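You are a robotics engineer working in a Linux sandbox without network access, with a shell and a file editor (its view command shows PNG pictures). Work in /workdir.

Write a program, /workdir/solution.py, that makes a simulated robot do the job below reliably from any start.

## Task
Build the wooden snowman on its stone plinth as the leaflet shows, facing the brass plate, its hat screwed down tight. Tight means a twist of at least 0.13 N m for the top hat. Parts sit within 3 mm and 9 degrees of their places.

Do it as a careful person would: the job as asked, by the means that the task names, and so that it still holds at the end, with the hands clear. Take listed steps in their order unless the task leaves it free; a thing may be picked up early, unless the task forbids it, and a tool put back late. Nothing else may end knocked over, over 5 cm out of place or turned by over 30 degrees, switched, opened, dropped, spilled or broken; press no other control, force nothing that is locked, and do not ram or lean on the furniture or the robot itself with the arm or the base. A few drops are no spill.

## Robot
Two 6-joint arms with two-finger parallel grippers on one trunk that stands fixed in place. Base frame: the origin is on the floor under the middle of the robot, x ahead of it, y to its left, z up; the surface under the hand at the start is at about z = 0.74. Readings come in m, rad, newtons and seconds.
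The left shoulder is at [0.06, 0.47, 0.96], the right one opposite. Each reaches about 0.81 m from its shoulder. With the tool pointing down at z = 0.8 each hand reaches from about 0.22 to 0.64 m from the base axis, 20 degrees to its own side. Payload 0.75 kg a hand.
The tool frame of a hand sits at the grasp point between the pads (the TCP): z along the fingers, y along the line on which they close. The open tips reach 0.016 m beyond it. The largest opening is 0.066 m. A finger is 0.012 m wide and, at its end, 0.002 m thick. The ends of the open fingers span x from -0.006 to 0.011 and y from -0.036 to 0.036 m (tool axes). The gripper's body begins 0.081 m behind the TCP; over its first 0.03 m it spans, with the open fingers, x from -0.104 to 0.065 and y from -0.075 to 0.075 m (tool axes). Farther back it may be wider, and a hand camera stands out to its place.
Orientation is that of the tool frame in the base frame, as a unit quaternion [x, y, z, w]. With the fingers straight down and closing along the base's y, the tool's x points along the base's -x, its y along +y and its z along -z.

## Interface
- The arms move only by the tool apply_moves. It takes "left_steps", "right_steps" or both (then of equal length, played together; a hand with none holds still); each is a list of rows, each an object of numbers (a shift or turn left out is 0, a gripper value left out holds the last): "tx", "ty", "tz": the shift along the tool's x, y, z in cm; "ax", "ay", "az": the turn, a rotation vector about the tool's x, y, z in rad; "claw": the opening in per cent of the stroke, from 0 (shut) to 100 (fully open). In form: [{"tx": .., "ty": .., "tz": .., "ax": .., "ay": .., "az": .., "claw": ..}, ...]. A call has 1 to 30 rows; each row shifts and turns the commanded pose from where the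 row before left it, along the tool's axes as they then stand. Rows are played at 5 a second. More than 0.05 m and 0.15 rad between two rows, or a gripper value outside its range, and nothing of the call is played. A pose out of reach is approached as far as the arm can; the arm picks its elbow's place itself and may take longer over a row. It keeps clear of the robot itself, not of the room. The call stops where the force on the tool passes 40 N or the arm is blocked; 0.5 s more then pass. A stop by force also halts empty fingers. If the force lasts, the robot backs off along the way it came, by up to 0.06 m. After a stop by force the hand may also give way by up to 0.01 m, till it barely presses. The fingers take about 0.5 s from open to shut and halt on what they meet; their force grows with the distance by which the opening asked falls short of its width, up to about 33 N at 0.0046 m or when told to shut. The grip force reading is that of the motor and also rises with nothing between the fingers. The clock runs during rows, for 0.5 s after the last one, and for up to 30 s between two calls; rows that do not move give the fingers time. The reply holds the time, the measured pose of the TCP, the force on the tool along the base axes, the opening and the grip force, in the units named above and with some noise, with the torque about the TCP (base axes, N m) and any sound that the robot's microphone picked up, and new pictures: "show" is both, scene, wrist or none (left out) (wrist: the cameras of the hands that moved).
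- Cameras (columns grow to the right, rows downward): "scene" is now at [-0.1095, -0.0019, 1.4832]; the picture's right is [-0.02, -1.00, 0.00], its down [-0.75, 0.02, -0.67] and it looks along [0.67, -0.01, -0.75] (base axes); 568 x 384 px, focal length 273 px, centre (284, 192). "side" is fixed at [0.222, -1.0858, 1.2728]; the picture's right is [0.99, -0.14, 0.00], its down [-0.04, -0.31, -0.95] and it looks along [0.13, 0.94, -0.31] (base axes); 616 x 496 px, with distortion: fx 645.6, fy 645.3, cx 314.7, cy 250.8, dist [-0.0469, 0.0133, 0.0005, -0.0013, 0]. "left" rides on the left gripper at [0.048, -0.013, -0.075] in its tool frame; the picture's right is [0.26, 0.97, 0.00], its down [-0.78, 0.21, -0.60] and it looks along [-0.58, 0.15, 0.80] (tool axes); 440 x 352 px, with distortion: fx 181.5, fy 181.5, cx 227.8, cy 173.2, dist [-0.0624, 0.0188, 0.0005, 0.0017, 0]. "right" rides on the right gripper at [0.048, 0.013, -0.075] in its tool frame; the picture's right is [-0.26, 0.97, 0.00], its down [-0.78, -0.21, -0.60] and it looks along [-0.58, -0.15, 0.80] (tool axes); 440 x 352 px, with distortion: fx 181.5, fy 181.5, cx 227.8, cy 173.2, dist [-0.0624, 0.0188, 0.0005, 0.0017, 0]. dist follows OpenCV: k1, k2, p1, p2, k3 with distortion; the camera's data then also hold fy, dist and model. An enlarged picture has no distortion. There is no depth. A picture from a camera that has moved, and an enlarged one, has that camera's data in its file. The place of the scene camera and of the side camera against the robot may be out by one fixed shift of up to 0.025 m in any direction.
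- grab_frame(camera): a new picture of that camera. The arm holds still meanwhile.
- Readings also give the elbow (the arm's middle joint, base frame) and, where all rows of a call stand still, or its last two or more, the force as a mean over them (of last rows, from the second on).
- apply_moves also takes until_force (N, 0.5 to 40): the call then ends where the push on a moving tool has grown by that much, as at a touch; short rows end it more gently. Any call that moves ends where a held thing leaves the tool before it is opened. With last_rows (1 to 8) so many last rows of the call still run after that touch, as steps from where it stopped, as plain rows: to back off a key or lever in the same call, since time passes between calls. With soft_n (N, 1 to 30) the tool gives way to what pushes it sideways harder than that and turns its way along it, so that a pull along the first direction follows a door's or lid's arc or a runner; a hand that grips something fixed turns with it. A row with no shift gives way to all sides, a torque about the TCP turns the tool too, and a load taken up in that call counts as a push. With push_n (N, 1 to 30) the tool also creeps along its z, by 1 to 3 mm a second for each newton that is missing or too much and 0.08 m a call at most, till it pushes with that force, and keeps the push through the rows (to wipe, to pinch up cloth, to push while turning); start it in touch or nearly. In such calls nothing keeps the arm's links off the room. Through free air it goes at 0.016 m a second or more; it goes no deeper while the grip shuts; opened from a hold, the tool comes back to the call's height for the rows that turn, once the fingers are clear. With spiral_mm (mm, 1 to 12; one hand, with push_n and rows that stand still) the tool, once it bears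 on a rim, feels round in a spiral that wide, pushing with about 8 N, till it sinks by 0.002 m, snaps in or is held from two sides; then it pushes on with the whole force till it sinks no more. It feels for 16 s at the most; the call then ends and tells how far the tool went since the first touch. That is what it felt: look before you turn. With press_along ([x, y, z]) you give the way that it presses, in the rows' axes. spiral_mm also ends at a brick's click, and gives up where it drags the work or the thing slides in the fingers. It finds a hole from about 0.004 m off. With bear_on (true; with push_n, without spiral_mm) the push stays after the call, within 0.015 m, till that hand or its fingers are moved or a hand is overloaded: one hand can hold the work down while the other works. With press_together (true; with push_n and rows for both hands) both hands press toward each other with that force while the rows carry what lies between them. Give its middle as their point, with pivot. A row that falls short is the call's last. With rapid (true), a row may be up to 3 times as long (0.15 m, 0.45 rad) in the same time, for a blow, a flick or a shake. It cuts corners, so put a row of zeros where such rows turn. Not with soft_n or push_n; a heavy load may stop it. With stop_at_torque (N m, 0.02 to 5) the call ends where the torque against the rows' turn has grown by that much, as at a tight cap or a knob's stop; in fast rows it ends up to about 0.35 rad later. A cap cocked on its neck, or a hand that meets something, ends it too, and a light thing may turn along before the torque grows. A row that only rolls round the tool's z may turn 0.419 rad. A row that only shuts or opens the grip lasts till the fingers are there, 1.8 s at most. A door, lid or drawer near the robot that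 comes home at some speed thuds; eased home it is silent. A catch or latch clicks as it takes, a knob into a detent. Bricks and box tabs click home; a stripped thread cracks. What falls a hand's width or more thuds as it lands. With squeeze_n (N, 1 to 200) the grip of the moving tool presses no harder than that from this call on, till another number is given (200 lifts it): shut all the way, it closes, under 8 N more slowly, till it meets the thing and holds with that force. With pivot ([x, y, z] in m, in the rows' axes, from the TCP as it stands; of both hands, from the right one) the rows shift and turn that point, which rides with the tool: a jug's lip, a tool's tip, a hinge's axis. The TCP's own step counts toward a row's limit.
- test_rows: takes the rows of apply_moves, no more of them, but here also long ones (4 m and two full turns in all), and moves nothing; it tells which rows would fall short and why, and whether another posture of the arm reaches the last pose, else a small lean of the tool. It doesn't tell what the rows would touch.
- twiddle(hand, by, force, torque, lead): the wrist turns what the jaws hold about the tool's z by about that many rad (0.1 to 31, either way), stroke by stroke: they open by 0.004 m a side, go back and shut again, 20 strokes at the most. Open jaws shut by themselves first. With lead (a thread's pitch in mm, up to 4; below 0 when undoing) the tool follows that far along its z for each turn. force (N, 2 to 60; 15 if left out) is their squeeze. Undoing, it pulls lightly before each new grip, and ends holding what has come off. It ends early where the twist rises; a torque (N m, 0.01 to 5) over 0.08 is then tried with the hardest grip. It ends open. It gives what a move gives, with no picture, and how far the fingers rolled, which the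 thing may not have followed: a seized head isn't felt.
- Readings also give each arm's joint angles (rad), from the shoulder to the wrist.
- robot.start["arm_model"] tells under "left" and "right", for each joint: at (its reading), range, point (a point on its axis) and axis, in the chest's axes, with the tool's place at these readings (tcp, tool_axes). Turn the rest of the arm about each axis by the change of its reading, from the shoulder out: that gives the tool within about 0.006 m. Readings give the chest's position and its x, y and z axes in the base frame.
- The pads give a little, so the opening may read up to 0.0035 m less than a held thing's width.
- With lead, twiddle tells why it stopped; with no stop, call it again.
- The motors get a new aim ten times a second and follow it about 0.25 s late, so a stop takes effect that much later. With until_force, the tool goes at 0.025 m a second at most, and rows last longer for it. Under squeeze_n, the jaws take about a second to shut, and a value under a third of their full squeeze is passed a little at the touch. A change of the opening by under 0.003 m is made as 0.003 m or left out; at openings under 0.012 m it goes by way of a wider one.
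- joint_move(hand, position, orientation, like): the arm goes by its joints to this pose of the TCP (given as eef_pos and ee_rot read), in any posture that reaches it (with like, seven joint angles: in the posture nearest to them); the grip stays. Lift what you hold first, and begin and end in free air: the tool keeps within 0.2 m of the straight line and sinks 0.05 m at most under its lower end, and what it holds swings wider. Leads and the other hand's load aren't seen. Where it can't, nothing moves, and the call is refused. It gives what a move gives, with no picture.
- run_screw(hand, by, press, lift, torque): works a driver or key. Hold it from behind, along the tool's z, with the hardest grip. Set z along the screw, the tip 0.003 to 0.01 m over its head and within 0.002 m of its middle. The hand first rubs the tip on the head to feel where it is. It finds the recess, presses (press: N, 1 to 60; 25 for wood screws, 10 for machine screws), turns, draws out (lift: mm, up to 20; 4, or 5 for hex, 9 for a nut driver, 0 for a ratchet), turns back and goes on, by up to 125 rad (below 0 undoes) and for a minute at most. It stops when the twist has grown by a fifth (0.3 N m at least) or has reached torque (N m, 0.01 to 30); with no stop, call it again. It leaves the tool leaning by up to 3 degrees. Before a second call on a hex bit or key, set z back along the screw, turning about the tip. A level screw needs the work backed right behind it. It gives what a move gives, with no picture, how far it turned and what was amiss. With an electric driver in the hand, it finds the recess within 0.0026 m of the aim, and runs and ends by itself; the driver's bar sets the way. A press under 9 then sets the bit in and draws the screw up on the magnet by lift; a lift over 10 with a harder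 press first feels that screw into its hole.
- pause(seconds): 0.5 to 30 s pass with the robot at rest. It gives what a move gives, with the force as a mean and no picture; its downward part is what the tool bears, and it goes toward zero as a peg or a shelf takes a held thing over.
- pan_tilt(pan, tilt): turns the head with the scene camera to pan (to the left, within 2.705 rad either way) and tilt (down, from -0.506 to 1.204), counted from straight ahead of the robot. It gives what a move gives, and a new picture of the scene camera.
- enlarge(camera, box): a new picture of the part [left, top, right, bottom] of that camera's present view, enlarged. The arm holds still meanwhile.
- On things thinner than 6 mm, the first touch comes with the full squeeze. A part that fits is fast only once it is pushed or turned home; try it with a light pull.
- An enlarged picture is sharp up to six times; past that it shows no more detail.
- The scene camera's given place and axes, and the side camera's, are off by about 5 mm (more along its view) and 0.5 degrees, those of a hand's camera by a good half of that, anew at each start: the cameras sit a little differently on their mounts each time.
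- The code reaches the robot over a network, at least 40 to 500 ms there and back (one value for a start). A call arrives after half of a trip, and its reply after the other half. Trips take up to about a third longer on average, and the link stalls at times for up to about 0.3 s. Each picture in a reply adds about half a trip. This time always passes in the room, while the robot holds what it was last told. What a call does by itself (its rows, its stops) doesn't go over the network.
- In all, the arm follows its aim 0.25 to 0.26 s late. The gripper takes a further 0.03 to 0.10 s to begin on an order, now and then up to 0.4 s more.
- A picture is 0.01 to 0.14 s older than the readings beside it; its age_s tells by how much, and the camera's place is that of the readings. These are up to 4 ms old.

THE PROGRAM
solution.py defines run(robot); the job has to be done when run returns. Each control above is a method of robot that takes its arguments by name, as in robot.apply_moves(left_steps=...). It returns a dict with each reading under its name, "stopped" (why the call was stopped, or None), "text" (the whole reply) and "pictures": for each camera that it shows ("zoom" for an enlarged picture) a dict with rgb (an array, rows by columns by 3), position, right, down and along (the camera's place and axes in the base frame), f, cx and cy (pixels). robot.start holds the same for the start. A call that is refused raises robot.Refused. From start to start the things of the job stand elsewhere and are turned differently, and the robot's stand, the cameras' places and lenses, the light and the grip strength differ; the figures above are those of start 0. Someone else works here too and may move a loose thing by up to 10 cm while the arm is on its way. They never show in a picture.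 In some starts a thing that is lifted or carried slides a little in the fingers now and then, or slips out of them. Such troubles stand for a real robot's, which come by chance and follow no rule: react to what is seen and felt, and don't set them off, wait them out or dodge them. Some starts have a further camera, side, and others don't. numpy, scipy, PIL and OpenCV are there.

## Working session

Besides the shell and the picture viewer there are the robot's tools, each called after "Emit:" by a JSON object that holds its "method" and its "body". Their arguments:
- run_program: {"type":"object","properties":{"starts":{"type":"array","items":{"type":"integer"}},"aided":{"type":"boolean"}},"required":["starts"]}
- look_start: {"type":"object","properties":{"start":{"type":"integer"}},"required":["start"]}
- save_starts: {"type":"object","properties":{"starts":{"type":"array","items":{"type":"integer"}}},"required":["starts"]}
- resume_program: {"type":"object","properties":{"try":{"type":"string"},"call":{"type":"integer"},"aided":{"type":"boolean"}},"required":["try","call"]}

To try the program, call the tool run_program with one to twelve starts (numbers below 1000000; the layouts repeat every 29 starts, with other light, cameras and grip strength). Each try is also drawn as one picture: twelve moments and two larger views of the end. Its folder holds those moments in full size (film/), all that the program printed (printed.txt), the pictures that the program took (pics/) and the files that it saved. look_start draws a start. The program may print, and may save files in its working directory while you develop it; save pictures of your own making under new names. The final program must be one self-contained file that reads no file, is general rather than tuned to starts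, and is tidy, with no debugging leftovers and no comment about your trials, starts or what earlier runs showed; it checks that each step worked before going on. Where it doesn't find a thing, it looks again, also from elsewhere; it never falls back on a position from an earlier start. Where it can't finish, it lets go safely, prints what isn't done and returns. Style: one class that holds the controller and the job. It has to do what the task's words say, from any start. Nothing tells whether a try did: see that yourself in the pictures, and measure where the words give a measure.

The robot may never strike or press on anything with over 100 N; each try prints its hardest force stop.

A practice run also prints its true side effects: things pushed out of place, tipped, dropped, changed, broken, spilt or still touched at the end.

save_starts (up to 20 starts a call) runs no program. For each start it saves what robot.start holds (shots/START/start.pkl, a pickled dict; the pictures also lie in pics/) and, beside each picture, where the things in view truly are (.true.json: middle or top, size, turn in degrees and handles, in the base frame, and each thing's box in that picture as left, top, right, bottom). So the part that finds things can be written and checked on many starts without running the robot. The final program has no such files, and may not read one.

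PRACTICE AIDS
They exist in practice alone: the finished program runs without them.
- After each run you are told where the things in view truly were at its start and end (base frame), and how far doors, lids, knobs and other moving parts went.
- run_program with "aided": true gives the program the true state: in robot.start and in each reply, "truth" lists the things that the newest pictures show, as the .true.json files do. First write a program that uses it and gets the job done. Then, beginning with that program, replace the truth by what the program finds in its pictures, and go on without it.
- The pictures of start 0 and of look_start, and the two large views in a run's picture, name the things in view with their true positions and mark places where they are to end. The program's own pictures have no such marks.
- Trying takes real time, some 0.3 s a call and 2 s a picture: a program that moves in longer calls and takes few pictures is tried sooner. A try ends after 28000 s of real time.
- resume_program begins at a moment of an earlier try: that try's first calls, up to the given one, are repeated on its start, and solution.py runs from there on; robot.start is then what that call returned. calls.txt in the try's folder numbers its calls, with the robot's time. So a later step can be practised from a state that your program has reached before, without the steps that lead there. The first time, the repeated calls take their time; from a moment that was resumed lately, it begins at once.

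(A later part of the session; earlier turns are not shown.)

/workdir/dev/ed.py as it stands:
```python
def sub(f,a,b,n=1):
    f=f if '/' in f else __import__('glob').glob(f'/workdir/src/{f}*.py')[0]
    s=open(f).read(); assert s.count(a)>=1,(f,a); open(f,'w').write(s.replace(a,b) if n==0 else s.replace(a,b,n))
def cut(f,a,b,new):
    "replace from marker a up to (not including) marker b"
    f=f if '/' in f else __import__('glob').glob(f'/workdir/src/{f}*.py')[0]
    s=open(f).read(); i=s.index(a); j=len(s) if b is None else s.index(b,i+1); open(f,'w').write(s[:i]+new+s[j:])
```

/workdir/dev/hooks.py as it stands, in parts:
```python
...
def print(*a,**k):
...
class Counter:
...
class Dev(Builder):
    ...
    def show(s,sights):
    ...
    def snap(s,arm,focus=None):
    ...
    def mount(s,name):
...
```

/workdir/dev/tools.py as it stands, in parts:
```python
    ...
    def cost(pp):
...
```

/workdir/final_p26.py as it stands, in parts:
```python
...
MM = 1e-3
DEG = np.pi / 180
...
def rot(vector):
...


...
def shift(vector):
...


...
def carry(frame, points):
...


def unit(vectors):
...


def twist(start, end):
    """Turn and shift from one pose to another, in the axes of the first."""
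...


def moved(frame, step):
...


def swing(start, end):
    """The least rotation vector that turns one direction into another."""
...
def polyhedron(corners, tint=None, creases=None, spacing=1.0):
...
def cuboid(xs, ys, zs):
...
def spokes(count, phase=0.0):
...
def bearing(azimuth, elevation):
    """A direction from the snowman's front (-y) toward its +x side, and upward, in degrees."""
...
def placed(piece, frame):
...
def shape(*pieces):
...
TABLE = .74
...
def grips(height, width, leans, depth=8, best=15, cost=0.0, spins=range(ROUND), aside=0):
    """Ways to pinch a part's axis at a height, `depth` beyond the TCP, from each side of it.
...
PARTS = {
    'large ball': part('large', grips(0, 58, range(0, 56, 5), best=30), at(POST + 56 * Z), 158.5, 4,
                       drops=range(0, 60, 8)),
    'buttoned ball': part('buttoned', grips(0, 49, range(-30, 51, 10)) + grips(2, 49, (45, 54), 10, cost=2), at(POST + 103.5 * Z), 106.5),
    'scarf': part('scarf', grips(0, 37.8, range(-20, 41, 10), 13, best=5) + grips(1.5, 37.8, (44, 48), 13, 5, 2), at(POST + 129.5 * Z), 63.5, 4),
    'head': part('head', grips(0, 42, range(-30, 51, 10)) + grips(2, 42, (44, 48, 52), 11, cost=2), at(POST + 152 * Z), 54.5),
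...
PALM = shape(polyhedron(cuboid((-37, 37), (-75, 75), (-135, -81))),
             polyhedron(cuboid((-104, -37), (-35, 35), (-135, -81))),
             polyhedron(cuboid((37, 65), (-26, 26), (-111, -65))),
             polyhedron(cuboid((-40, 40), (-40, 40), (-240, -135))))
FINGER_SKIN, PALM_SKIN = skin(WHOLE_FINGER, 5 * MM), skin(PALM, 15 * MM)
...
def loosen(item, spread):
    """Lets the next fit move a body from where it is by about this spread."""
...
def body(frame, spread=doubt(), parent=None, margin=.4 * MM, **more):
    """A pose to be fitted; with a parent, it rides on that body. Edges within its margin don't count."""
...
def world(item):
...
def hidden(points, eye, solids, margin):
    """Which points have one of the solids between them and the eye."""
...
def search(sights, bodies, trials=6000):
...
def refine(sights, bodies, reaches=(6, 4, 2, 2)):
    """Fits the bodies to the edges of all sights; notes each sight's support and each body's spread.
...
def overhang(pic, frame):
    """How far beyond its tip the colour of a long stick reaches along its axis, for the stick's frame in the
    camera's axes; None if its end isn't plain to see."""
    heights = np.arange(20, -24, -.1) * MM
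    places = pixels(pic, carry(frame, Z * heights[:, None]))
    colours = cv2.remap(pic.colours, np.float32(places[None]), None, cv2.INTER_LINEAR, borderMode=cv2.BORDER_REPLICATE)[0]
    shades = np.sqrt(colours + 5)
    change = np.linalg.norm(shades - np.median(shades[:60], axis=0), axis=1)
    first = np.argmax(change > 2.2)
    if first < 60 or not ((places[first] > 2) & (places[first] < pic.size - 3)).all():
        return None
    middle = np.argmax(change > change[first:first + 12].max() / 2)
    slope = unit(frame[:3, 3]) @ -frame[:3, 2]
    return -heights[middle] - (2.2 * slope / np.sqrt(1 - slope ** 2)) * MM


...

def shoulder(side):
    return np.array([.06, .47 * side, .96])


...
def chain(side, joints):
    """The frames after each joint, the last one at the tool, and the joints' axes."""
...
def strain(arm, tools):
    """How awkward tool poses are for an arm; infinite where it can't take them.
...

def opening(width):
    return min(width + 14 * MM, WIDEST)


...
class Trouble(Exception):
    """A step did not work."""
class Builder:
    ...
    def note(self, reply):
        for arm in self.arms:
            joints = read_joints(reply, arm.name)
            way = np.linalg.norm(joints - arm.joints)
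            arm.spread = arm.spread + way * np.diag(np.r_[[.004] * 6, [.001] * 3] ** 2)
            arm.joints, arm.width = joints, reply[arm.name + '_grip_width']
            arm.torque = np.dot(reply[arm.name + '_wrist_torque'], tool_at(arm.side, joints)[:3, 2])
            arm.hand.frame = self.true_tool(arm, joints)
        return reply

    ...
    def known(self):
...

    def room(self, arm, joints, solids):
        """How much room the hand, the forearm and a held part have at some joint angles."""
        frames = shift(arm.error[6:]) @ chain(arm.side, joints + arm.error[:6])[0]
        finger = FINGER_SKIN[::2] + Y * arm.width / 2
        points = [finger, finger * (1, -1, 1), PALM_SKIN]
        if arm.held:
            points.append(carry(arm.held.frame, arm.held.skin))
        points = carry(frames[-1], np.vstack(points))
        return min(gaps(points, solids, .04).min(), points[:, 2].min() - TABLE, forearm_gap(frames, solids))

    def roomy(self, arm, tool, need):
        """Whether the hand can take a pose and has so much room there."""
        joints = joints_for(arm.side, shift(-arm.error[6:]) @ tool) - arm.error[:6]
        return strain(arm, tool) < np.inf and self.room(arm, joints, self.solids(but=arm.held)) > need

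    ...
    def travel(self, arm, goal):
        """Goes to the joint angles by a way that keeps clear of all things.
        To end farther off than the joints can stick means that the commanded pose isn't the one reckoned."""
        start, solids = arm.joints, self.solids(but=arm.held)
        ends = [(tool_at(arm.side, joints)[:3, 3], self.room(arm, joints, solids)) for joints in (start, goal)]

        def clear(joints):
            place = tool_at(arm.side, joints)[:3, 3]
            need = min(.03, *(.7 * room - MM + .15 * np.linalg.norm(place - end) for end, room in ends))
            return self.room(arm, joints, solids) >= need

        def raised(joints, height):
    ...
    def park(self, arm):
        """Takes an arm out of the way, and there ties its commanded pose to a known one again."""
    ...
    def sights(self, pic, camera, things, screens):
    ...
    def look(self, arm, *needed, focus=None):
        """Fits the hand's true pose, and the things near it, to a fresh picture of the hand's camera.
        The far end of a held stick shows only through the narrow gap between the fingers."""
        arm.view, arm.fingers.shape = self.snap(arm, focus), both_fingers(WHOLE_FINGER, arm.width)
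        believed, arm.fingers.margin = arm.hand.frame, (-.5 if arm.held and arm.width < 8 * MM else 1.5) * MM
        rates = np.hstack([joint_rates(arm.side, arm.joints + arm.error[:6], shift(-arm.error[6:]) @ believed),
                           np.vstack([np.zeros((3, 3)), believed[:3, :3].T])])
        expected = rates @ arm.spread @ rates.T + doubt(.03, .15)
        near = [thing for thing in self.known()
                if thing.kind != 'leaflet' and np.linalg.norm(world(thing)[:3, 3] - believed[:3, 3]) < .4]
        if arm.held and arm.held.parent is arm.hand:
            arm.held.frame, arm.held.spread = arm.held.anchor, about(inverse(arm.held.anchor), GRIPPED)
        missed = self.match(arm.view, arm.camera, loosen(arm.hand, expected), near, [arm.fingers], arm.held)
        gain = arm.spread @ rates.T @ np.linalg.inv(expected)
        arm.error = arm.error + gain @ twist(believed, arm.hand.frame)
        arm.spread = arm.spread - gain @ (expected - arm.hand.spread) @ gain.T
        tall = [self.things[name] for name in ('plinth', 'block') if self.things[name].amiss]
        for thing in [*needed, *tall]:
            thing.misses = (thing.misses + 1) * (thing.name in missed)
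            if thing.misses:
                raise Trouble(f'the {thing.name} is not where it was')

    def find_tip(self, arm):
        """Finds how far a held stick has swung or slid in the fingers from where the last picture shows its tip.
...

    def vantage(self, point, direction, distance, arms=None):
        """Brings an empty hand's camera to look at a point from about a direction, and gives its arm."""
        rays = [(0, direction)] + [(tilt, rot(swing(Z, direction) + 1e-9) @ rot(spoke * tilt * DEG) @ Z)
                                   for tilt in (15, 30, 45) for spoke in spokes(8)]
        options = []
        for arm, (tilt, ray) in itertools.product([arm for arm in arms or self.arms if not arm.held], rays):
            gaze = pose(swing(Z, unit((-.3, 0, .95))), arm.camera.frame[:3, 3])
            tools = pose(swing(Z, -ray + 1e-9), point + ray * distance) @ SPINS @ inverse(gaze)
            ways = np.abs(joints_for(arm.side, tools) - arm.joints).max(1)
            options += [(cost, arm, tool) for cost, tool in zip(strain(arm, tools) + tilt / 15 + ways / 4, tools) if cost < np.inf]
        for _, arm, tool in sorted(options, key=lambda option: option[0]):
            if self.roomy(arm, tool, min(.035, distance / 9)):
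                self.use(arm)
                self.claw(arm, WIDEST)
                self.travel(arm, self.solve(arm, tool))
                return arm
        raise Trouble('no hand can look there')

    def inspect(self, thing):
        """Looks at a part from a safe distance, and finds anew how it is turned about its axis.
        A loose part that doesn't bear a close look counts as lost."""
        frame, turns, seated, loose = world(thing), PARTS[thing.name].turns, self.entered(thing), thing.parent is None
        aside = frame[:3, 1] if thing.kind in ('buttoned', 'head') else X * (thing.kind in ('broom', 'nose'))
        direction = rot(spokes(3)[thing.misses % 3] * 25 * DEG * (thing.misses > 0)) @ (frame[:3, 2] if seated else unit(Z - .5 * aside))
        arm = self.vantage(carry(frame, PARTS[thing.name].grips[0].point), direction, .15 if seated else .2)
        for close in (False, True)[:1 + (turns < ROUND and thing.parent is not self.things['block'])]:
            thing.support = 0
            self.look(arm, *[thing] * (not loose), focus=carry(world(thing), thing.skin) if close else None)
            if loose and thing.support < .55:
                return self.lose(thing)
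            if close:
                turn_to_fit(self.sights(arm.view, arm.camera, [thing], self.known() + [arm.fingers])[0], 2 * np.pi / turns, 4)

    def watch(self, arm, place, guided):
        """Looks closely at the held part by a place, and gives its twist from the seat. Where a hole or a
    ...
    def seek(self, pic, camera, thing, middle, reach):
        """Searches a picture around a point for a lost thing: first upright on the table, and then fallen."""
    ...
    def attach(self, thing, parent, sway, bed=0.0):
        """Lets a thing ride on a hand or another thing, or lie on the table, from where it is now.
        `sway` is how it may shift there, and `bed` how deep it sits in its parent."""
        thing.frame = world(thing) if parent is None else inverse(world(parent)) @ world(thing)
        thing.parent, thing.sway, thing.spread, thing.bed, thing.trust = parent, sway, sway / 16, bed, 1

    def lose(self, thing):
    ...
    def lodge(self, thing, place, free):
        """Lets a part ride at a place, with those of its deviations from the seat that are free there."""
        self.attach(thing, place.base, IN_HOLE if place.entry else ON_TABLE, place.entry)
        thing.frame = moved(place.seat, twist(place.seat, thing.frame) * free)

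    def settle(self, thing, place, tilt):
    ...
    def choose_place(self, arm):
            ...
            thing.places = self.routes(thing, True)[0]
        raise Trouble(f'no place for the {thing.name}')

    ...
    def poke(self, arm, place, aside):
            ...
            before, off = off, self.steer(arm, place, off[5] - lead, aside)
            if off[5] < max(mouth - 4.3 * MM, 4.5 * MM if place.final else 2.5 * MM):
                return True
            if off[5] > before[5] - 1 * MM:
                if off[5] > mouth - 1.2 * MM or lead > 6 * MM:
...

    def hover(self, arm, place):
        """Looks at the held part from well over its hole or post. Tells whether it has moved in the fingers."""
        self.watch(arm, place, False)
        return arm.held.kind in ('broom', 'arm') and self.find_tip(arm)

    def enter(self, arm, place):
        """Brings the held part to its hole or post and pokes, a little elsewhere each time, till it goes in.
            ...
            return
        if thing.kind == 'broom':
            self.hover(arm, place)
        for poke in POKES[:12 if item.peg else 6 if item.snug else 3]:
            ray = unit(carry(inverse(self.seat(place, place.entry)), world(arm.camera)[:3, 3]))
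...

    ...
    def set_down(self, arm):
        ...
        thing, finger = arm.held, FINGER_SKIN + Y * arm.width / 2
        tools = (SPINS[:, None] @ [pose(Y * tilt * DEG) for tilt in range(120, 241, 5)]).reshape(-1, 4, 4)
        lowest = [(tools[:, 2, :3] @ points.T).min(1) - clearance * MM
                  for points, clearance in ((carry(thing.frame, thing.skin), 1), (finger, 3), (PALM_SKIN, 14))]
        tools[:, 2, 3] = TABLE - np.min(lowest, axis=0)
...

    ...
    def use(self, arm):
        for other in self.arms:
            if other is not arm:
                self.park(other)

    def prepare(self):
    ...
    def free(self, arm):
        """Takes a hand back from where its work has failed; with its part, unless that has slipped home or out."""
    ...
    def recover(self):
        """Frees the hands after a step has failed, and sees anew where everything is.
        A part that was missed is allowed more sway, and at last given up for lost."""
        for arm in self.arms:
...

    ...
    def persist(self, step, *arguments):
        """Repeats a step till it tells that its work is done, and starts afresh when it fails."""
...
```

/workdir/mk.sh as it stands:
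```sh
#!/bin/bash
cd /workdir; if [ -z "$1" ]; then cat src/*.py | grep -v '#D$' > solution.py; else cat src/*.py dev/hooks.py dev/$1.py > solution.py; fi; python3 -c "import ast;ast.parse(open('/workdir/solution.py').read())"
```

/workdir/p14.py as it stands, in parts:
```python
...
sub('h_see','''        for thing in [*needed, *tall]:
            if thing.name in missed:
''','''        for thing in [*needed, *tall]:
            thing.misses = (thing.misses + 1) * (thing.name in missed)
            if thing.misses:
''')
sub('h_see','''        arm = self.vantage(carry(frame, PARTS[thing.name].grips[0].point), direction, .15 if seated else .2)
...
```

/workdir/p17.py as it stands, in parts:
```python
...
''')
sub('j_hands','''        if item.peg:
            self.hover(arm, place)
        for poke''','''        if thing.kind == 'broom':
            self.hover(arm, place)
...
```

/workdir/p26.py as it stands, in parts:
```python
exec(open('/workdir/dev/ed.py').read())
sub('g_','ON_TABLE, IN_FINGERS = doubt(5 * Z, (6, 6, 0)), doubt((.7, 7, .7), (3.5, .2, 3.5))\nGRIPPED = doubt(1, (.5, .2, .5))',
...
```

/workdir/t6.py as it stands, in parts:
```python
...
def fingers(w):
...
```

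```bash
cd /workdir && grep -n "def bearing" -A4 src/*.py; grep -n "def spokes" -A3 src/*.py; grep -n "^def placed" -A12 src/b_shapes.py;  grep -n "^def shape" -A6 src/b_shapes.py; grep -n "^def solids_at" -A6 src/*.py; grep -n "^def polyhedron" -A14 src/b_shapes.py; grep -n "self.vantage\|\.amiss\|\.misses\|\.support" src/*.py | cut -c1-170
```

```text
src/b_shapes.py:128:def bearing(azimuth, elevation):
src/b_shapes.py-129-    """A direction from the snowman's front (-y) toward its +x side, and upward, in degrees."""
src/b_shapes.py-130-    return rot(Z * azimuth * DEG) @ rot(-X * elevation * DEG) @ -Y
src/b_shapes.py-131-
src/b_shapes.py-132-
src/b_shapes.py:60:def spokes(count, phase=0.0):
src/b_shapes.py-61-    angles = (np.arange(count) + phase) * 2 * np.pi / count
src/b_shapes.py-62-    return np.c_[np.cos(angles), np.sin(angles), np.zeros(count)]
src/b_shapes.py-63-
144:def placed(piece, frame):
145-    edges = piece.edges.copy()
146-    edges[:, :9] = (edges[:, :9].reshape(-1, 3) @ frame[:3, :3].T).reshape(-1, 9)
147-    edges[:, :3] += frame[:3, 3]
148-    return Record(edges=edges, solids=solids_at(piece, frame))
149-
150-
151-def skin(piece, spacing):
152-    """Points all over the surface of a piece's solids, about so far apart."""
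153-    points = []
154-    for facet in np.vstack([s.facets for s in piece.solids]):
155-        count = 1 + int(np.ptp(facet, axis=0).max() * 1.5 / spacing)
156-        shares = np.array([(i, j, count - i - j) for i in range(count + 1) for j in range(count + 1 - i)])
173:def shape(*pieces):
174-    edges = np.vstack([piece.edges for piece in pieces])
175-    return Record(edges=edges, solids=[s for piece in pieces for s in piece.solids])
176-
src/b_shapes.py:138:def solids_at(piece, frame):
src/b_shapes.py-139-    back = inverse(frame)
src/b_shapes.py-140-    return [Record(planes=s.planes @ back, facets=carry(frame, s.facets), middle=carry(frame, s.middle),
src/b_shapes.py-141-                   radius=s.radius, tint=s.tint) for s in piece.solids]
src/b_shapes.py-142-
src/b_shapes.py-143-
src/b_shapes.py-144-def placed(piece, frame):
31:def polyhedron(corners, tint=None, creases=None, spacing=1.0):
32-    corners = np.reshape(corners, (-1, 3)).astype(float)
33-    hull, rows = ConvexHull(corners), [np.zeros((0, 11))]
34-    for face, neighbours in enumerate(hull.neighbors):
35-        for other in neighbours[neighbours > face]:
36-            first, second = hull.equations[[face, other], :3]
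37-            if first @ second < .999:
38-                points = between(*corners[np.intersect1d(*hull.simplices[[face, other]])], spacing)
39-                rows += [edge_samples(points, first, second, RIM, tint),
40-                         edge_samples(points, first, second, CREASE, creases)]
41-    return Record(edges=np.vstack(rows), solids=[solid(corners)])
42-
43-
44-def arch(outer, inner, half, tint):
45-    """A strip so wide to either side of y = 0, between two lines of (x, z) corners that run toward +x."""
src/d_fit.py:217:            sight.count, sight.support = len(line.points), 0.0
src/d_fit.py:221:                sight.support = np.mean((weight > .3) & (offset > -1.2 * noise) & (offset < 1.2 * noise + bleeds))
src/h_see.py:26:        return sights[0].support > .7
src/h_see.py:44:            for sight in [sight for sight in sights if sight.support < .45 or sight.body is subject]:
src/h_see.py:48:            poor = [sight.body.name for sight in sights if sight.support < .4 and sight.count > 15]
src/h_see.py:50:                sight.body.support = sight.support
src/h_see.py:52:                    sight.body.amiss = sight.support < .33
src/h_see.py:74:        tall = [self.things[name] for name in ('plinth', 'block') if self.things[name].amiss]
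src/h_see.py:76:            thing.misses = (thing.misses + 1) * (thing.name in missed)
src/h_see.py:77:            if thing.misses:
src/h_see.py:119:        direction = rot(spokes(3)[thing.misses % 3] * 25 * DEG * (thing.misses > 0)) @ (frame[:3, 2] if seated else unit(Z - .5 * aside))
src/h_see.py:120:        arm = self.vantage(carry(frame, PARTS[thing.name].grips[0].point), direction, .15 if seated else .2)
src/h_see.py:122:            thing.support = 0
src/h_see.py:124:            if loose and thing.support < .55:
src/h_tsurvey.py:60:            results.append((sight.support * (sight.count > 15), probe.frame, sway, camera.frame, camera.spread))
src/h_tsurvey.py:97:            thing.amiss = False
src/h_tsurvey.py:107:                arm = self.vantage(np.r_[middle, TABLE], Z, .34)
src/i_plan.py:8:        thing.sake, thing.misses, thing.grips = None, 0, name in PARTS and PARTS[name].grips
src/i_plan.py:22:        thing.lost, thing.dropped, thing.amiss, thing.askew, thing.misses = True, thing.name in PARTS, False, False, 0
src/k_job.py:21:                self.vantage(middle + Y * arm.side * aside, unit(Z + .45 * rot(Z * turn * arm.side * DEG) @ toward), .36, [arm])
src/k_job.py:62:            if arm.held and (arm.held.askew or arm.held.misses > 3):
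src/k_job.py:65:            if thing.misses > 3:
src/k_job.py:67:            elif thing.misses and thing.parent:
src/k_job.py:78:        if any(other.amiss for other in self.known() if other.parent is None):
src/k_job.py:80:        elif thing.amiss and not holder:
```

```bash
cd /workdir && cat > /tmp/p27.py <<'E'
exec(open('/workdir/dev/ed.py').read())
# A: a poke that slides off
sub('j_',"""            if off[5] < max(mouth - 4.3 * MM, 4.5 * MM if place.final else 2.5 * MM):
                return True
""","""            astray = np.hypot(*off[3:5])
            if astray > 4 * MM:
                break
            if astray < 3 * MM and off[5] < max(mouth - 4.3 * MM, 4.5 * MM if place.final else 2.5 * MM):
                return True
""")
# E: never deeper than the seat
sub('i_',"""        thing.frame = moved(place.seat, twist(place.seat, thing.frame) * free)
""","""        off = twist(place.seat, thing.frame) * free
        thing.frame = moved(place.seat, np.r_[off[:5], max(off[5], -.5 * MM)])
""")
# D
sub('i_',"""        raise Trouble(f'no place for the {thing.name}')""","""        thing.askew = True
        raise Trouble(f'no place for the {thing.name}')""")
sub('j_',"(PALM_SKIN, 14))","(PALM_SKIN, 22))")
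sub('j_',"range(120, 241, 5)","range(100, 261, 5)")
# C
sub('h_see',"""            thing.misses = (thing.misses + 1) * (thing.name in missed)
            if thing.misses:
                raise Trouble(f'the {thing.name} is not where it was')
""","""            if thing.name in missed:
                thing.misses, thing.amiss, thing.sway = thing.misses + 1, True, thing.sway * (2.5 if thing.parent else 1)
                raise Trouble(f'the {thing.name} is not where it was')
            thing.misses *= thing.support < .65
""")
sub('k_',"""                self.lose(thing)
            elif thing.misses and thing.parent:
                thing.sway = thing.sway * 2.5
""","""                self.lose(thing)
""")
sub('k_',"""        A part that was missed is allowed more sway, and at last given up for lost.""","""        A part that was missed again and again is given up for lost.""")
sub('h_tsurvey',"""            thing.amiss = False
""","""            thing.amiss = thing.amiss and thing.parent is not None
""")
sub('i_',"thing.sake, thing.misses, thing.grips = None, 0, name in PARTS and PARTS[name].grips","thing.sake, thing.misses, thing.support, thing.grips = None, 0, 0, name in PARTS and PARTS[name].grips")
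sub('i_',"thing.parent, thing.sway, thing.spread, thing.bed, thing.trust = parent, sway, sway / 16, bed, 1","thing.parent, thing.sway, thing.spread, thing.bed, thing.trust, thing.misses = parent, sway, sway / 16, bed, 1, 0")
sub('i_',"thing.lost, thing.dropped, thing.amiss, thing.askew, thing.misses = True, thing.name in PARTS, False, False, 0","thing.lost, thing.dropped, thing.amiss, thing.askew = True, thing.name in PARTS, False, False")
# the other arm as an obstacle
sub('e_',"""

def shoulder(side):""","""LINKS = [polyhedron(cuboid((-45, 105), (-45, 45), (0, 345))), polyhedron(cuboid((0, 345), (-45, 45), (-45, 45)))]


def shoulder(side):""")
sub('g_',"""    def room(self, arm, joints, solids):""","""    def other(self, arm):
        return self.arms[arm is self.arms[0]]

    def partner(self, arm):
        \"\"\"The other arm as a list of one body while it holds a part at a place; else it is out of the way.\"\"\"
        other = self.other(arm)
        if not other.place:
            return []
        frames = shift(other.error[6:]) @ chain(other.side, other.joints + other.error[:6])[0]
        pieces = zip([*LINKS, PALM, other.fingers.shape], frames[[1, 2, 6, 6]])
        return [body(np.eye(4), shape=shape(*[placed(*piece) for piece in pieces]), margin=2 * MM)]

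    def obstacles(self, arm):
        return self.solids(but=arm.held) + [s for other in self.partner(arm) for s in other.shape.solids]

    def room(self, arm, joints, solids):""")
sub('g_',"self.room(arm, joints, self.solids(but=arm.held)) > need","self.room(arm, joints, self.obstacles(arm)) > need")
sub('g_',"start, solids = arm.joints, self.solids(but=arm.held)","start, solids = arm.joints, self.obstacles(arm)")
sub('k_',"""        for other in self.arms:
            if other is not arm:
                self.park(other)
""","""        if not self.partner(arm):
            self.park(self.other(arm))
""")
sub('k_',"""        for arm in self.arms:
            self.free(arm)
            if arm.held and (""","""        for arm in self.arms:
            if self.partner(arm):
                self.park(arm)
        for arm in self.arms:
            self.free(arm)
            if arm.held and (""")
sub('h_see',"near, [arm.fingers], arm.held)","near, [arm.fingers, *self.partner(arm)], arm.held)")
cut('h_see',"    def vantage(","        options = []",'''    def cross_view(self, arm):
        """Has the free hand look at a held peg from the side, and so finds how it has slid or swung along the
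        holding hand's line of sight. Tells whether that could be seen."""
        thing, helper, frame = arm.held, self.other(arm), world(arm.held)
        points = carry(frame, Z * np.array([[-11], [1], [6], [15], [35]]) * MM)
        blind = unit(np.cross(np.cross(frame[:3, 2], world(arm.camera)[:3, 3] - points[1]), frame[:3, 2]))
        solids, rays = self.obstacles(helper), []
        for ray in [bearing(azimuth, rise) for azimuth in range(0, 360, 15) for rise in (15, 30, 45, 60, 75)]:
            clearness = abs(np.cross(frame[:3, 2], ray) @ blind)
            screened = hidden(points + ray * 7 * MM, points[1] + ray * .3, solids, 1 * MM).sum()
            rays += [(5 * (1 - clearness) + screened, ray)] * int(clearness > .5 and screened < 4)
        if not any(self.vantage(points[1], rays, distance, [helper]) for distance in (.24, .33)):
            print('CROSS none', len(rays))  #D
            return False
        held = thing.frame
        for focus in (None, np.vstack([points, carry(frame, thing.skin), points[0] + .03 * spokes(4)])):
            self.look(helper, focus=focus)
        own, cross = [self.sights(hand.view, hand.camera, [thing], [*self.known(), hand.fingers, *self.partner(hand)])[0]
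                      for hand in (arm, helper)]
        thing.frame, trust = held, thing.trust
        refine([own], [loosen(thing, thing.sway)], (2,))
        thing.trust = 1
        search([cross], [loosen(thing, thing.spread)])
        refine([cross], [thing])
        self.show([cross])  #D
        seen = cross.count > 20 and cross.support > .55
        print('CROSS', thing.name, seen, twist(held, thing.frame) / np.repeat([DEG, MM], 3), blind @ frame[:3, :3])  #D
        thing.anchor = thing.frame = thing.frame if seen else held
        thing.trust = trust
        self.park(helper)
        return seen

    def vantage(self, point, rays, distance, arms=None):
        """Brings an empty hand's camera to look at a point along one of some rays, each given with its cost.
        Gives its arm, or None if no hand can."""
''')
sub('h_see',"for arm, (tilt, ray) in itertools","for arm, (cost, ray) in itertools")
sub('h_see',"""            options += [(cost, arm, tool) for cost, tool in zip(strain(arm, tools) + tilt / 15 + ways / 4, tools) if cost < np.inf]
        for _, arm, tool in sorted(options, key=lambda option: option[0]):""","""            options += [(total, arm, tool) for total, tool in zip(cost + strain(arm, tools) + ways / 4, tools) if total < np.inf]
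        for _, arm, tool in sorted(options, key=lambda option: option[0]):""")
sub('h_see',"""        raise Trouble('no hand can look there')
""","""        return None
""")
sub('h_see',"""        arm = self.vantage(carry(frame, PARTS[thing.name].grips[0].point), direction, .15 if seated else .2)
""","""        arm = self.vantage(carry(frame, PARTS[thing.name].grips[0].point), cone(direction), .15 if seated else .2)
        if not arm:
            thing.misses += 1
            raise Trouble(f'no hand can look at the {thing.name}')
""")
sub('h_tsurvey',"""            try:
                arm = self.vantage(np.r_[middle, TABLE], Z, .34)
            except Trouble:
                continue
            self.look(arm)
            self.seek(self.snap(arm), arm.camera, thing, middle, (.14, .16))
""","""            arm = self.vantage(np.r_[middle, TABLE], cone(Z), .34)
            if arm:
                self.look(arm)
                self.seek(self.snap(arm), arm.camera, thing, middle, (.14, .16))
""")
sub('k_',"""                self.vantage(middle + Y * arm.side * aside, unit(Z + .45 * rot(Z * turn * arm.side * DEG) @ toward), .36, [arm])
                self.look(arm)
""","""                rays = cone(unit(Z + .45 * rot(Z * turn * arm.side * DEG) @ toward))
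                if self.vantage(middle + Y * arm.side * aside, rays, .36, [arm]):
                    self.look(arm)
""")
sub('f_','''def opening(width):''','''def cone(direction):
    """The rays in and around a direction, each with a cost that grows with its tilt."""
    turn = rot(swing(Z, direction) + 1e-9)
    return [(0, direction)] + [(tilt / 15, turn @ rot(spoke * tilt * DEG) @ Z) for tilt in (15, 30, 45) for spoke in spokes(8)]


def opening(width):''')
sub('j_',"""        self.watch(arm, place, False)
        return arm.held.kind in ('broom', 'arm') and self.find_tip(arm)
""","""        self.watch(arm, place, False)
        slipped = arm.held.kind in ('broom', 'arm') and self.find_tip(arm)
        return PARTS[arm.held.name].peg > 0 and self.cross_view(arm) or slipped
""")
sub('j_',"""        if thing.kind == 'broom':
            self.hover(arm, place)
""","""        if item.peg:
            self.hover(arm, place)
""")
E
python3 /tmp/p27.py && cat > dev/pegs.py <<'E'
def run(robot):
    b=Dev(Counter(robot)); t0=time.time()
    try:
        b.persist(b.prepare)
        for n in ('broom','tree'): b.mount(n)
    except Exception: print(traceback.format_exc())
    print('END',time.time()-t0,b.robot.n)
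E
./mk.sh pegs; grep -n "arm.place\b" src/*.py | cut -c1-150
```

```text
src/i_plan.py:25:                arm.held = arm.place = None
src/j_hands.py:37:        arm.place = Record(base=thing.parent, seat=thing.frame, entry=thing.bed)
src/j_hands.py:40:        if not arm.place.entry:
src/j_hands.py:45:        thing, source = arm.held, arm.place
src/j_hands.py:67:        arm.place = None
src/j_hands.py:126:        arm.place = place
src/j_hands.py:179:        arm.held = arm.place = None
src/k_job.py:44:        thing, place = arm.held, arm.place
src/k_job.py:51:            arm.place = None
```

Emit:
{"method": "run_program", "body": {"starts": [87,94,104,99]}}

```text
start 87: the program ran to its end; ended at 592 s after 296 calls; force stops 0; side effects: none; picture: runs/051_start87/film.png
truly, at the start (base frame, m): stone plinth middle [0.437, 0.054, 0.834], turned 61.0 degrees; large snowball middle [0.28, 0.221, 0.766], turned -107.0 degrees; buttoned snowball middle [0.358, 0.317, 0.762], turned 147.0 degrees; snowman head middle [0.444, 0.25, 0.758], turned -66.0 degrees; scarf ring middle [0.493, 0.322, 0.744], turned 54.0 degrees; earmuff band middle [0.446, -0.178, 0.783], turned -96.0 degrees; carrot nose middle [0.321, -0.129, 0.788], turned -96.0 degrees; mitten arm middle [0.4, -0.137, 0.784], turned -96.0 degrees; mitten arm middle [0.392, -0.207, 0.784], turned -96.0 degrees; toy broom middle [0.502, -0.149, 0.806], turned -96.0 degrees; tall fir tree middle [0.496, -0.218, 0.798], turned -96.0 degrees; top hat middle [0.523, 0.221, 0.756], turned -116.0 degrees; trimmings block middle [0.421, -0.175, 0.771], turned -96.0 degrees; leaflet middle [0.699, -0.068, 0.873], turned -78.0 degrees
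truly, at the end (base frame, m): stone plinth middle [0.437, 0.054, 0.834], turned 61.0 degrees; large snowball middle [0.28, 0.221, 0.766], turned -107.0 degrees; buttoned snowball middle [0.358, 0.317, 0.762], turned 147.0 degrees; snowman head middle [0.444, 0.25, 0.758], turned -66.0 degrees; scarf ring middle [0.493, 0.322, 0.744], turned 54.0 degrees; earmuff band middle [0.446, -0.177, 0.783], turned -96.0 degrees; carrot nose middle [0.32, -0.129, 0.788], turned -96.0 degrees; mitten arm middle [0.399, -0.137, 0.784], turned -96.0 degrees; mitten arm middle [0.392, -0.207, 0.784], turned -96.0 degrees; toy broom middle [0.435, -0.02, 0.814], turned 46.0 degrees; tall fir tree middle [0.496, -0.218, 0.798], turned -96.0 degrees; top hat middle [0.523, 0.221, 0.756], turned -116.0 degrees; trimmings block middle [0.421, -0.174, 0.771], turned -96.0 degrees; leaflet middle [0.699, -0.068, 0.873], turned -78.0 degrees; big white pom-pom middle [0.53, -0.507, 0.778], turned -90.0 degrees; big red pom-pom middle [0.595, -0.507, 0.778], turned -90.0 degrees

start 94: the program ran to its end; ended at 270 s after 144 calls; force stops 0; side effects: none; picture: runs/051_start94/film.png
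truly, at the start (base frame, m): stone plinth middle [0.423, 0.073, 0.834], turned -85.0 degrees; large snowball middle [0.334, 0.248, 0.766], turned 17.0 degrees; buttoned snowball middle [0.506, 0.253, 0.762], turned 26.0 degrees; snowman head middle [0.562, 0.14, 0.758], turned 57.0 degrees; scarf ring middle [0.515, 0.345, 0.744], turned -85.0 degrees; earmuff band middle [0.464, -0.185, 0.783], turned -75.0 degrees; carrot nose middle [0.329, -0.185, 0.788], turned -75.0 degrees; mitten arm middle [0.406, -0.164, 0.784], turned -75.0 degrees; mitten arm middle [0.424, -0.232, 0.784], turned -75.0 degrees; toy broom middle [0.506, -0.139, 0.806], turned -75.0 degrees; tall fir tree middle [0.526, -0.205, 0.798], turned -75.0 degrees; top hat middle [0.578, 0.02, 0.756], turned 125.0 degrees; trimmings block middle [0.439, -0.192, 0.771], turned -75.0 degrees; leaflet middle [0.758, 0.104, 0.873], turned -89.0 degrees
truly, at the end (base frame, m): stone plinth middle [0.423, 0.073, 0.834], turned -85.0 degrees; large snowball middle [0.334, 0.248, 0.766], turned 17.0 degrees; buttoned snowball middle [0.506, 0.253, 0.762], turned 26.0 degrees; snowman head middle [0.562, 0.14, 0.758], turned 57.0 degrees; scarf ring middle [0.515, 0.345, 0.744], turned -85.0 degrees; earmuff band middle [0.464, -0.185, 0.783], turned -75.0 degrees; carrot nose middle [0.329, -0.185, 0.788], turned -75.0 degrees; mitten arm middle [0.406, -0.165, 0.784], turned -75.0 degrees; mitten arm middle [0.424, -0.232, 0.784], turned -75.0 degrees; toy broom middle [0.381, 0.136, 0.814], turned -4.0 degrees; tall fir tree middle [0.395, 0.002, 0.806], turned -160.0 degrees; top hat middle [0.578, 0.02, 0.756], turned 125.0 degrees; trimmings block middle [0.439, -0.192, 0.771], turned -75.0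 degrees; leaflet middle [0.758, 0.104, 0.873], turned -89.0 degrees

start 104: the program ran to its end; ended at 276 s after 154 calls; force stops 0; side effects: none; picture: runs/051_start104/film.png
truly, at the start (base frame, m): stone plinth middle [0.456, 0.063, 0.834], turned 11.0 degrees; large snowball middle [0.397, 0.211, 0.766], turned -62.0 degrees; buttoned snowball middle [0.565, 0.266, 0.762], turned 41.0 degrees; snowman head middle [0.474, 0.211, 0.758], turned 4.0 degrees; scarf ring middle [0.485, 0.308, 0.744], turned 146.0 degrees; earmuff band middle [0.429, -0.161, 0.783], turned -103.0 degrees; carrot nose middle [0.31, -0.097, 0.788], turned -103.0 degrees; mitten arm middle [0.387, -0.115, 0.784], turned -103.0 degrees; mitten arm middle [0.371, -0.183, 0.784], turned -103.0 degrees; toy broom middle [0.487, -0.14, 0.806], turned -103.0 degrees; tall fir tree middle [0.473, -0.208, 0.798], turned -103.0 degrees; top hat middle [0.385, 0.304, 0.756], turned 117.0 degrees; trimmings block middle [0.403, -0.155, 0.771], turned -103.0 degrees
truly, at the end (base frame, m): stone plinth middle [0.456, 0.063, 0.834], turned 11.0 degrees; large snowball middle [0.397, 0.211, 0.766], turned -62.0 degrees; buttoned snowball middle [0.565, 0.266, 0.762], turned 41.0 degrees; snowman head middle [0.474, 0.211, 0.758], turned 4.0 degrees; scarf ring middle [0.485, 0.308, 0.744], turned 146.0 degrees; earmuff band middle [0.428, -0.162, 0.783], turned -104.0 degrees; carrot nose middle [0.309, -0.097, 0.788], turned -104.0 degrees; mitten arm middle [0.386, -0.116, 0.784], turned -104.0 degrees; mitten arm middle [0.37, -0.184, 0.784], turned -104.0 degrees; toy broom middle [0.394, 0.017, 0.814], turned -44.0 degrees; tall fir tree middle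 [0.529, 0.043, 0.806], turned 12.0 degrees; top hat middle [0.385, 0.304, 0.756], turned 117.0 degrees; leaflet middle [0.728, -0.028, 0.873], turned -88.0 degrees; trimmings block middle [0.402, -0.156, 0.771], turned -104.0 degrees

start 99: the program ran to its end; ended at 1422 s after 646 calls; force stops 0; side effects: none; picture: runs/051_start99/film.png
truly, at the start (base frame, m): stone plinth middle [0.371, 0.11, 0.834], turned -5.0 degrees; large snowball middle [0.327, 0.265, 0.766], turned -44.0 degrees; buttoned snowball middle [0.427, 0.328, 0.762], turned 64.0 degrees; snowman head middle [0.548, 0.11, 0.758], turned -66.0 degrees; scarf ring middle [0.512, 0.33, 0.744], turned -143.0 degrees; earmuff band middle [0.376, -0.07, 0.783], turned -88.0 degrees; carrot nose middle [0.244, -0.04, 0.788], turned -88.0 degrees; mitten arm middle [0.324, -0.037, 0.784], turned -88.0 degrees; mitten arm middle [0.327, -0.107, 0.784], turned -88.0 degrees; toy broom middle [0.426, -0.033, 0.806], turned -88.0 degrees; tall fir tree middle [0.431, -0.102, 0.798], turned -88.0 degrees; top hat middle [0.535, 0.237, 0.756], turned 113.0 degrees; trimmings block middle [0.35, -0.071, 0.771], turned -88.0 degrees
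truly, at the end (base frame, m): stone plinth middle [0.371, 0.11, 0.834], turned -5.0 degrees; large snowball middle [0.327, 0.265, 0.766], turned -44.0 degrees; buttoned snowball middle [0.427, 0.328, 0.762], turned 64.0 degrees; snowman head middle [0.548, 0.11, 0.758], turned -66.0 degrees; scarf ring middle [0.512, 0.33, 0.744], turned -143.0 degrees; earmuff band middle [0.376, -0.07, 0.783], turned -88.0 degrees; carrot nose middle [0.244, -0.04, 0.788], turned -88.0 degrees; mitten arm middle [0.323, -0.037, 0.784], turned -88.0 degrees; mitten arm middle [0.326, -0.107, 0.784], turned -88.0 degrees; toy broom middle [0.301, 0.082, 0.814], turned 42.0 degrees; tall fir tree middle [0.431, -0.103, 0.798], turned -88.0 degrees; top hat middle [0.535, 0.237, 0.756], turned 113.0 degrees; trimmings block middle [0.35, -0.071, 0.771], turned -88.0 degrees; big white pom-pom middle [0.53, -0.457, 0.778], turned -90.0 degrees; big red pom-pom middle [0.595, -0.457, 0.778], turned -90.0 degrees; big green pom-pom middle [0.53, -0.523, 0.778], turned -90.0 degrees
```

```bash
cd /workdir; for d in runs/051_*; do echo "## $d"; grep -e CROSS -e PLAN -e MEND -e afresh -e END -e "^left" -e Error -e TIP $d/log.txt | cut -c1-130; done
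```

```text
## runs/051_start104
PLAN broom 0.8211245613620161 right 40.000000000000014 0.0058
TIP -0.6
CROSS broom True [-0.37  0.35  0.   -0.01  0.22 -0.22] [-0.61 -0.8   0.  ]
left [ 0.11 -0.67  0.09  0.02 -0.02 -0.43]
PLAN tree 1.4443018708854456 right 50.00000000000001 0.0232
CROSS tree True [-0.01  0.   -0.   -0.31 -0.55  0.46] [-0.59 -0.81 -0.  ]
left [ 0.    0.19 -0.04  0.01 -0.01  0.58]
END 213.80090284347534 154
## runs/051_start87
PLAN broom 0.6397427378795909 right 40.000000000000014 0.0058
TIP -0.4
CROSS broom True [-0.77  0.23 -0.02  0.31  0.08  0.19] [-0.61 -0.79  0.  ]
left [ 0.26  0.32  0.23  0.04 -0.03  1.04]
Starting afresh: no grip for the tree.
Starting afresh: no grip for the tree.
Starting afresh: no grip for the tree.
Starting afresh: no grip for the tree.
Starting afresh: no grip for the tree.
Starting afresh: no grip for the tree.
Starting afresh: no grip for the tree.
Starting afresh: no grip for the tree.
Starting afresh: no grip for the tree.
Starting afresh: no grip for the tree.
Starting afresh: no grip for the tree.
Starting afresh: no grip for the tree.
END 604.2779667377472 296
## runs/051_start94
PLAN broom 1.5809201248045952 right 50.00000000000001 0.0058
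TIP 0.0
CROSS broom True [ 0.28 -0.35  0.02  0.15  0.09  0.06] [-0.8 -0.6 -0. ]
left [ 0.39  0.06 -0.21 -0.   -0.   -0.25]
PLAN tree 0.18958853735942874 right 40.000000000000014 0.0324
CROSS tree True [ 0.11  0.19  0.   -0.23  0.14  0.07] [ 0.92 -0.39 -0.  ]
left [-0.29 -0.02 -0.64  0.01  0.03  0.93]
END 211.77818369865417 144
## runs/051_start99
PLAN broom 1.3850735798147937 right 40.000000000000014 0.0058
TIP -0.3
CROSS broom True [-0.3   0.43  0.01 -0.34 -0.11 -0.01] [-0.61 -0.79  0.  ]
TIP -0.6
CROSS broom True [-0.05  0.03  0.01 -0.12 -0.18  0.08] [-0.62 -0.79  0.  ]
MEND []
left [ 0.2  -0.02  0.31 -0.01  0.01  0.35]
PLAN tree 0.8210200995602046 right 40.000000000000014 0.0232
Starting afresh: the right arm was stopped: stopped in row 7 (right hand): the held thing left the tool; the commanded pose is now
Starting afresh: the tree is nowhere to be seen.
Starting afresh: the tree is nowhere to be seen.
Starting afresh: the tree is nowhere to be seen.
Starting afresh: the tree is nowhere to be seen.
Starting afresh: the tree is nowhere to be seen.
Starting afresh: the tree is nowhere to be seen.
Starting afresh: the tree is nowhere to be seen.
Starting afresh: the tree is nowhere to be seen.
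Starting afresh: the tree is nowhere to be seen.
Starting afresh: the tree is nowhere to be seen.
Starting afresh: the tree is nowhere to be seen.
END 881.3726603984833 646
```

```bash
cd /workdir && awk '/PLAN tree/{p=1} p' runs/051_start99/log.txt | grep -v "joints off" | head -24 | cut -c1-170; echo; awk '/PLAN tree/{p=1} p' runs/050_start99/log.txt | grep -v "joints off" | grep -B7 -A8 "afresh" | cut -c1-170; cd runs; python3 ../mont.py 3 620 $(for d in 051_start104 051_start87 051_start94 051_start99; do grep -B1 "^CROSS" $d/log.txt | grep -o '^  \[[0-9]*' | tr -d ' [' | while read n; do printf "$d/ov/%03d.jpg " $n; done; done)
```

```text
PLAN tree 0.8210200995602046 right 40.000000000000014 0.0232
  [43 c112] block:66/1.00 head:22/0.95 earmuf:31/0.97 tree:76/0.88 [ 0.06 -0.21  0.08 -0.86  0.37  0.84]
approach [ 0.26  0.36  0.26  0.48 -1.53  0.12]
  [44 c114] block:59/1.00 earmuf:28/1.00 tree:87/0.89 [ 0.08 -0.16 -0.12 -1.85  0.14  0.19]
  [45 c116] block:58/1.00 earmuf:22/0.77 tree:98/0.89 [-0.02 -0.03  0.01  0.1   0.24 -0.3 ]
  [46 c118] block:60/1.00 earmuf:26/0.81 tree:102/0.89 [-0.02 -0.02 -0.02 -0.02  0.03  0.13]
  [47 c120] block:57/1.00 earmuf:20/0.80 tree:108/0.88 [-0.03 -0.01  0.02 -0.01  0.04 -0.01]
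take off 3 [-0.01  0.12  0.15] [-0.42  0.61 -0.36]
width 0.0226 0.0232
  [48 c123] block:54/1.00 earmuf:17/0.88 tree:116/0.84 [-0.02  0.01 -0.    0.09 -0.08  0.05]
draw 0.004 [0. 0.] [ 0.1   0.23 -0.11  0.03 -0.02  2.42] [ 0.    0.   -0.26  0.14 -0.22 -0.  ]
  [49 c125] block:54/1.00 tree:116/0.96 [ 0.01 -0.02 -0.01 -0.04  0.01 -0.05]
draw 0.0075273154796028086 [-0.07 -0.13] [ 0.02 -0.11  0.36  0.02 -0.02  7.14] [ 0.    0.   -0.37  0.45 -0.58 -0.  ]
  [50 c127] block:52/1.00 tree:113/0.95 [ 0.01  0.02 -0.    0.04 -0.01  0.08]
draw 0.011411368071879258 [-0.06 -0.09] [ 0.13 -0.12  0.35 -0.01  0.   10.41] [-0.   -0.    0.1  -0.05 -0.2  -0.  ]
  REPLY 129 apply_moves right joints allow a turn about the tool's z of: [1.222, -4.712] | stopped in row 7 (right hand): the held thing left the tool; the commanded pose
Starting afresh: the right arm was stopped: stopped in row 7 (right hand): the held thing left the tool; the commanded pose is now the measured one.

DROPPED tree
  [51 c138] block:265/0.92 leafle:210/0.89 plinth:286/0.93 largeb:66/1.00 button:64/0.44 scarf:39/0.87 head:58/0.97 hat:60/1.00 [ 0.    0.01  0.01  0.07 -0.02  0.07]
seek tree [0.72, 0.65, 0.09, 0.31, 0.41, 0.74, 0.46, 0.26, 0.29, 0.24, 0.44, 0.38]
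seek tree [0.72, 0.65, 0.09, 0.31, 0.41, 0.74, 0.46, 0.26, 0.29, 0.24, 0.44, 0.38]
  [52 c141] block:149/0.93 plinth:129/0.77 leftar:18/0.61 righta:22/0.68 earmuf:34/0.76 [ 0.    0.01  0.01  0.07 -0.02  0.07]
seek tree [0.27, 0.23, 0.43, 0.4, 0.47, 0.35, 0.33, 0.58, 0.33, 0.32, 0.48, 0.41]

  [278 c704] block:146/0.99 tree:68/0.99 broom:80/0.95 [ 0.05 -0.04  0.01 -0.47 -0.11  0.43]
approach [ 0.06  0.25 -0.15 -0.39 -0.24 -0.31]
  [279 c706] block:150/0.97 tree:79/0.94 broom:88/0.91 [-0.03 -0.03  0.   -0.45  0.56 -0.19]
  [280 c708] block:133/0.98 tree:94/0.95 broom:53/0.96 [ 0.03  0.06 -0.    0.2  -0.13  0.01]
take off 1 [0.3  0.04 0.04] [ 0.04  0.12 -0.32]
width 0.0258 0.0232
  REPLY 710 apply_moves right joints allow a turn about the tool's z of: [0.873, -5.061] | stopped in row 4 (right hand): the held thing left the tool; the commanded pose
Starting afresh: the right arm was stopped: stopped in row 4 (right hand): the held thing left the tool; the commanded pose is now the measured one.

  [281 c720] block:284/0.97 leafle:212/0.89 plinth:215/0.90 [-0.02  0.01  0.   -0.06 -0.04  0.05]
PLACE 2 2 22.047101720877155
      refind tree 0.9 16.1 [ 0.48 -0.49  0.03  0.14 -1.57] False
  [282 c722] block:107/1.00 plinth:131/0.87 largeb:20/1.00 tree:81/0.54 broom:14/1.00 [-0.02  0.01  0.   -0.06 -0.04  0.05]
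      refind tree 16.0 17.0 [ 0.22 -0.25  0.32  0.28 -0.57] False
  [283 c724] block:116/0.96 plinth:158/0.84 largeb:20/1.00 tree:79/0.48 [-0.14 -0.07 -0.11 -0.19  0.48 -0.51]
  [284 c726] block:136/0.96 plinth:195/0.83 tree:119/0.47 [-0.01  0.05  0.05 -0.29 -0.02  0.1 ]
```

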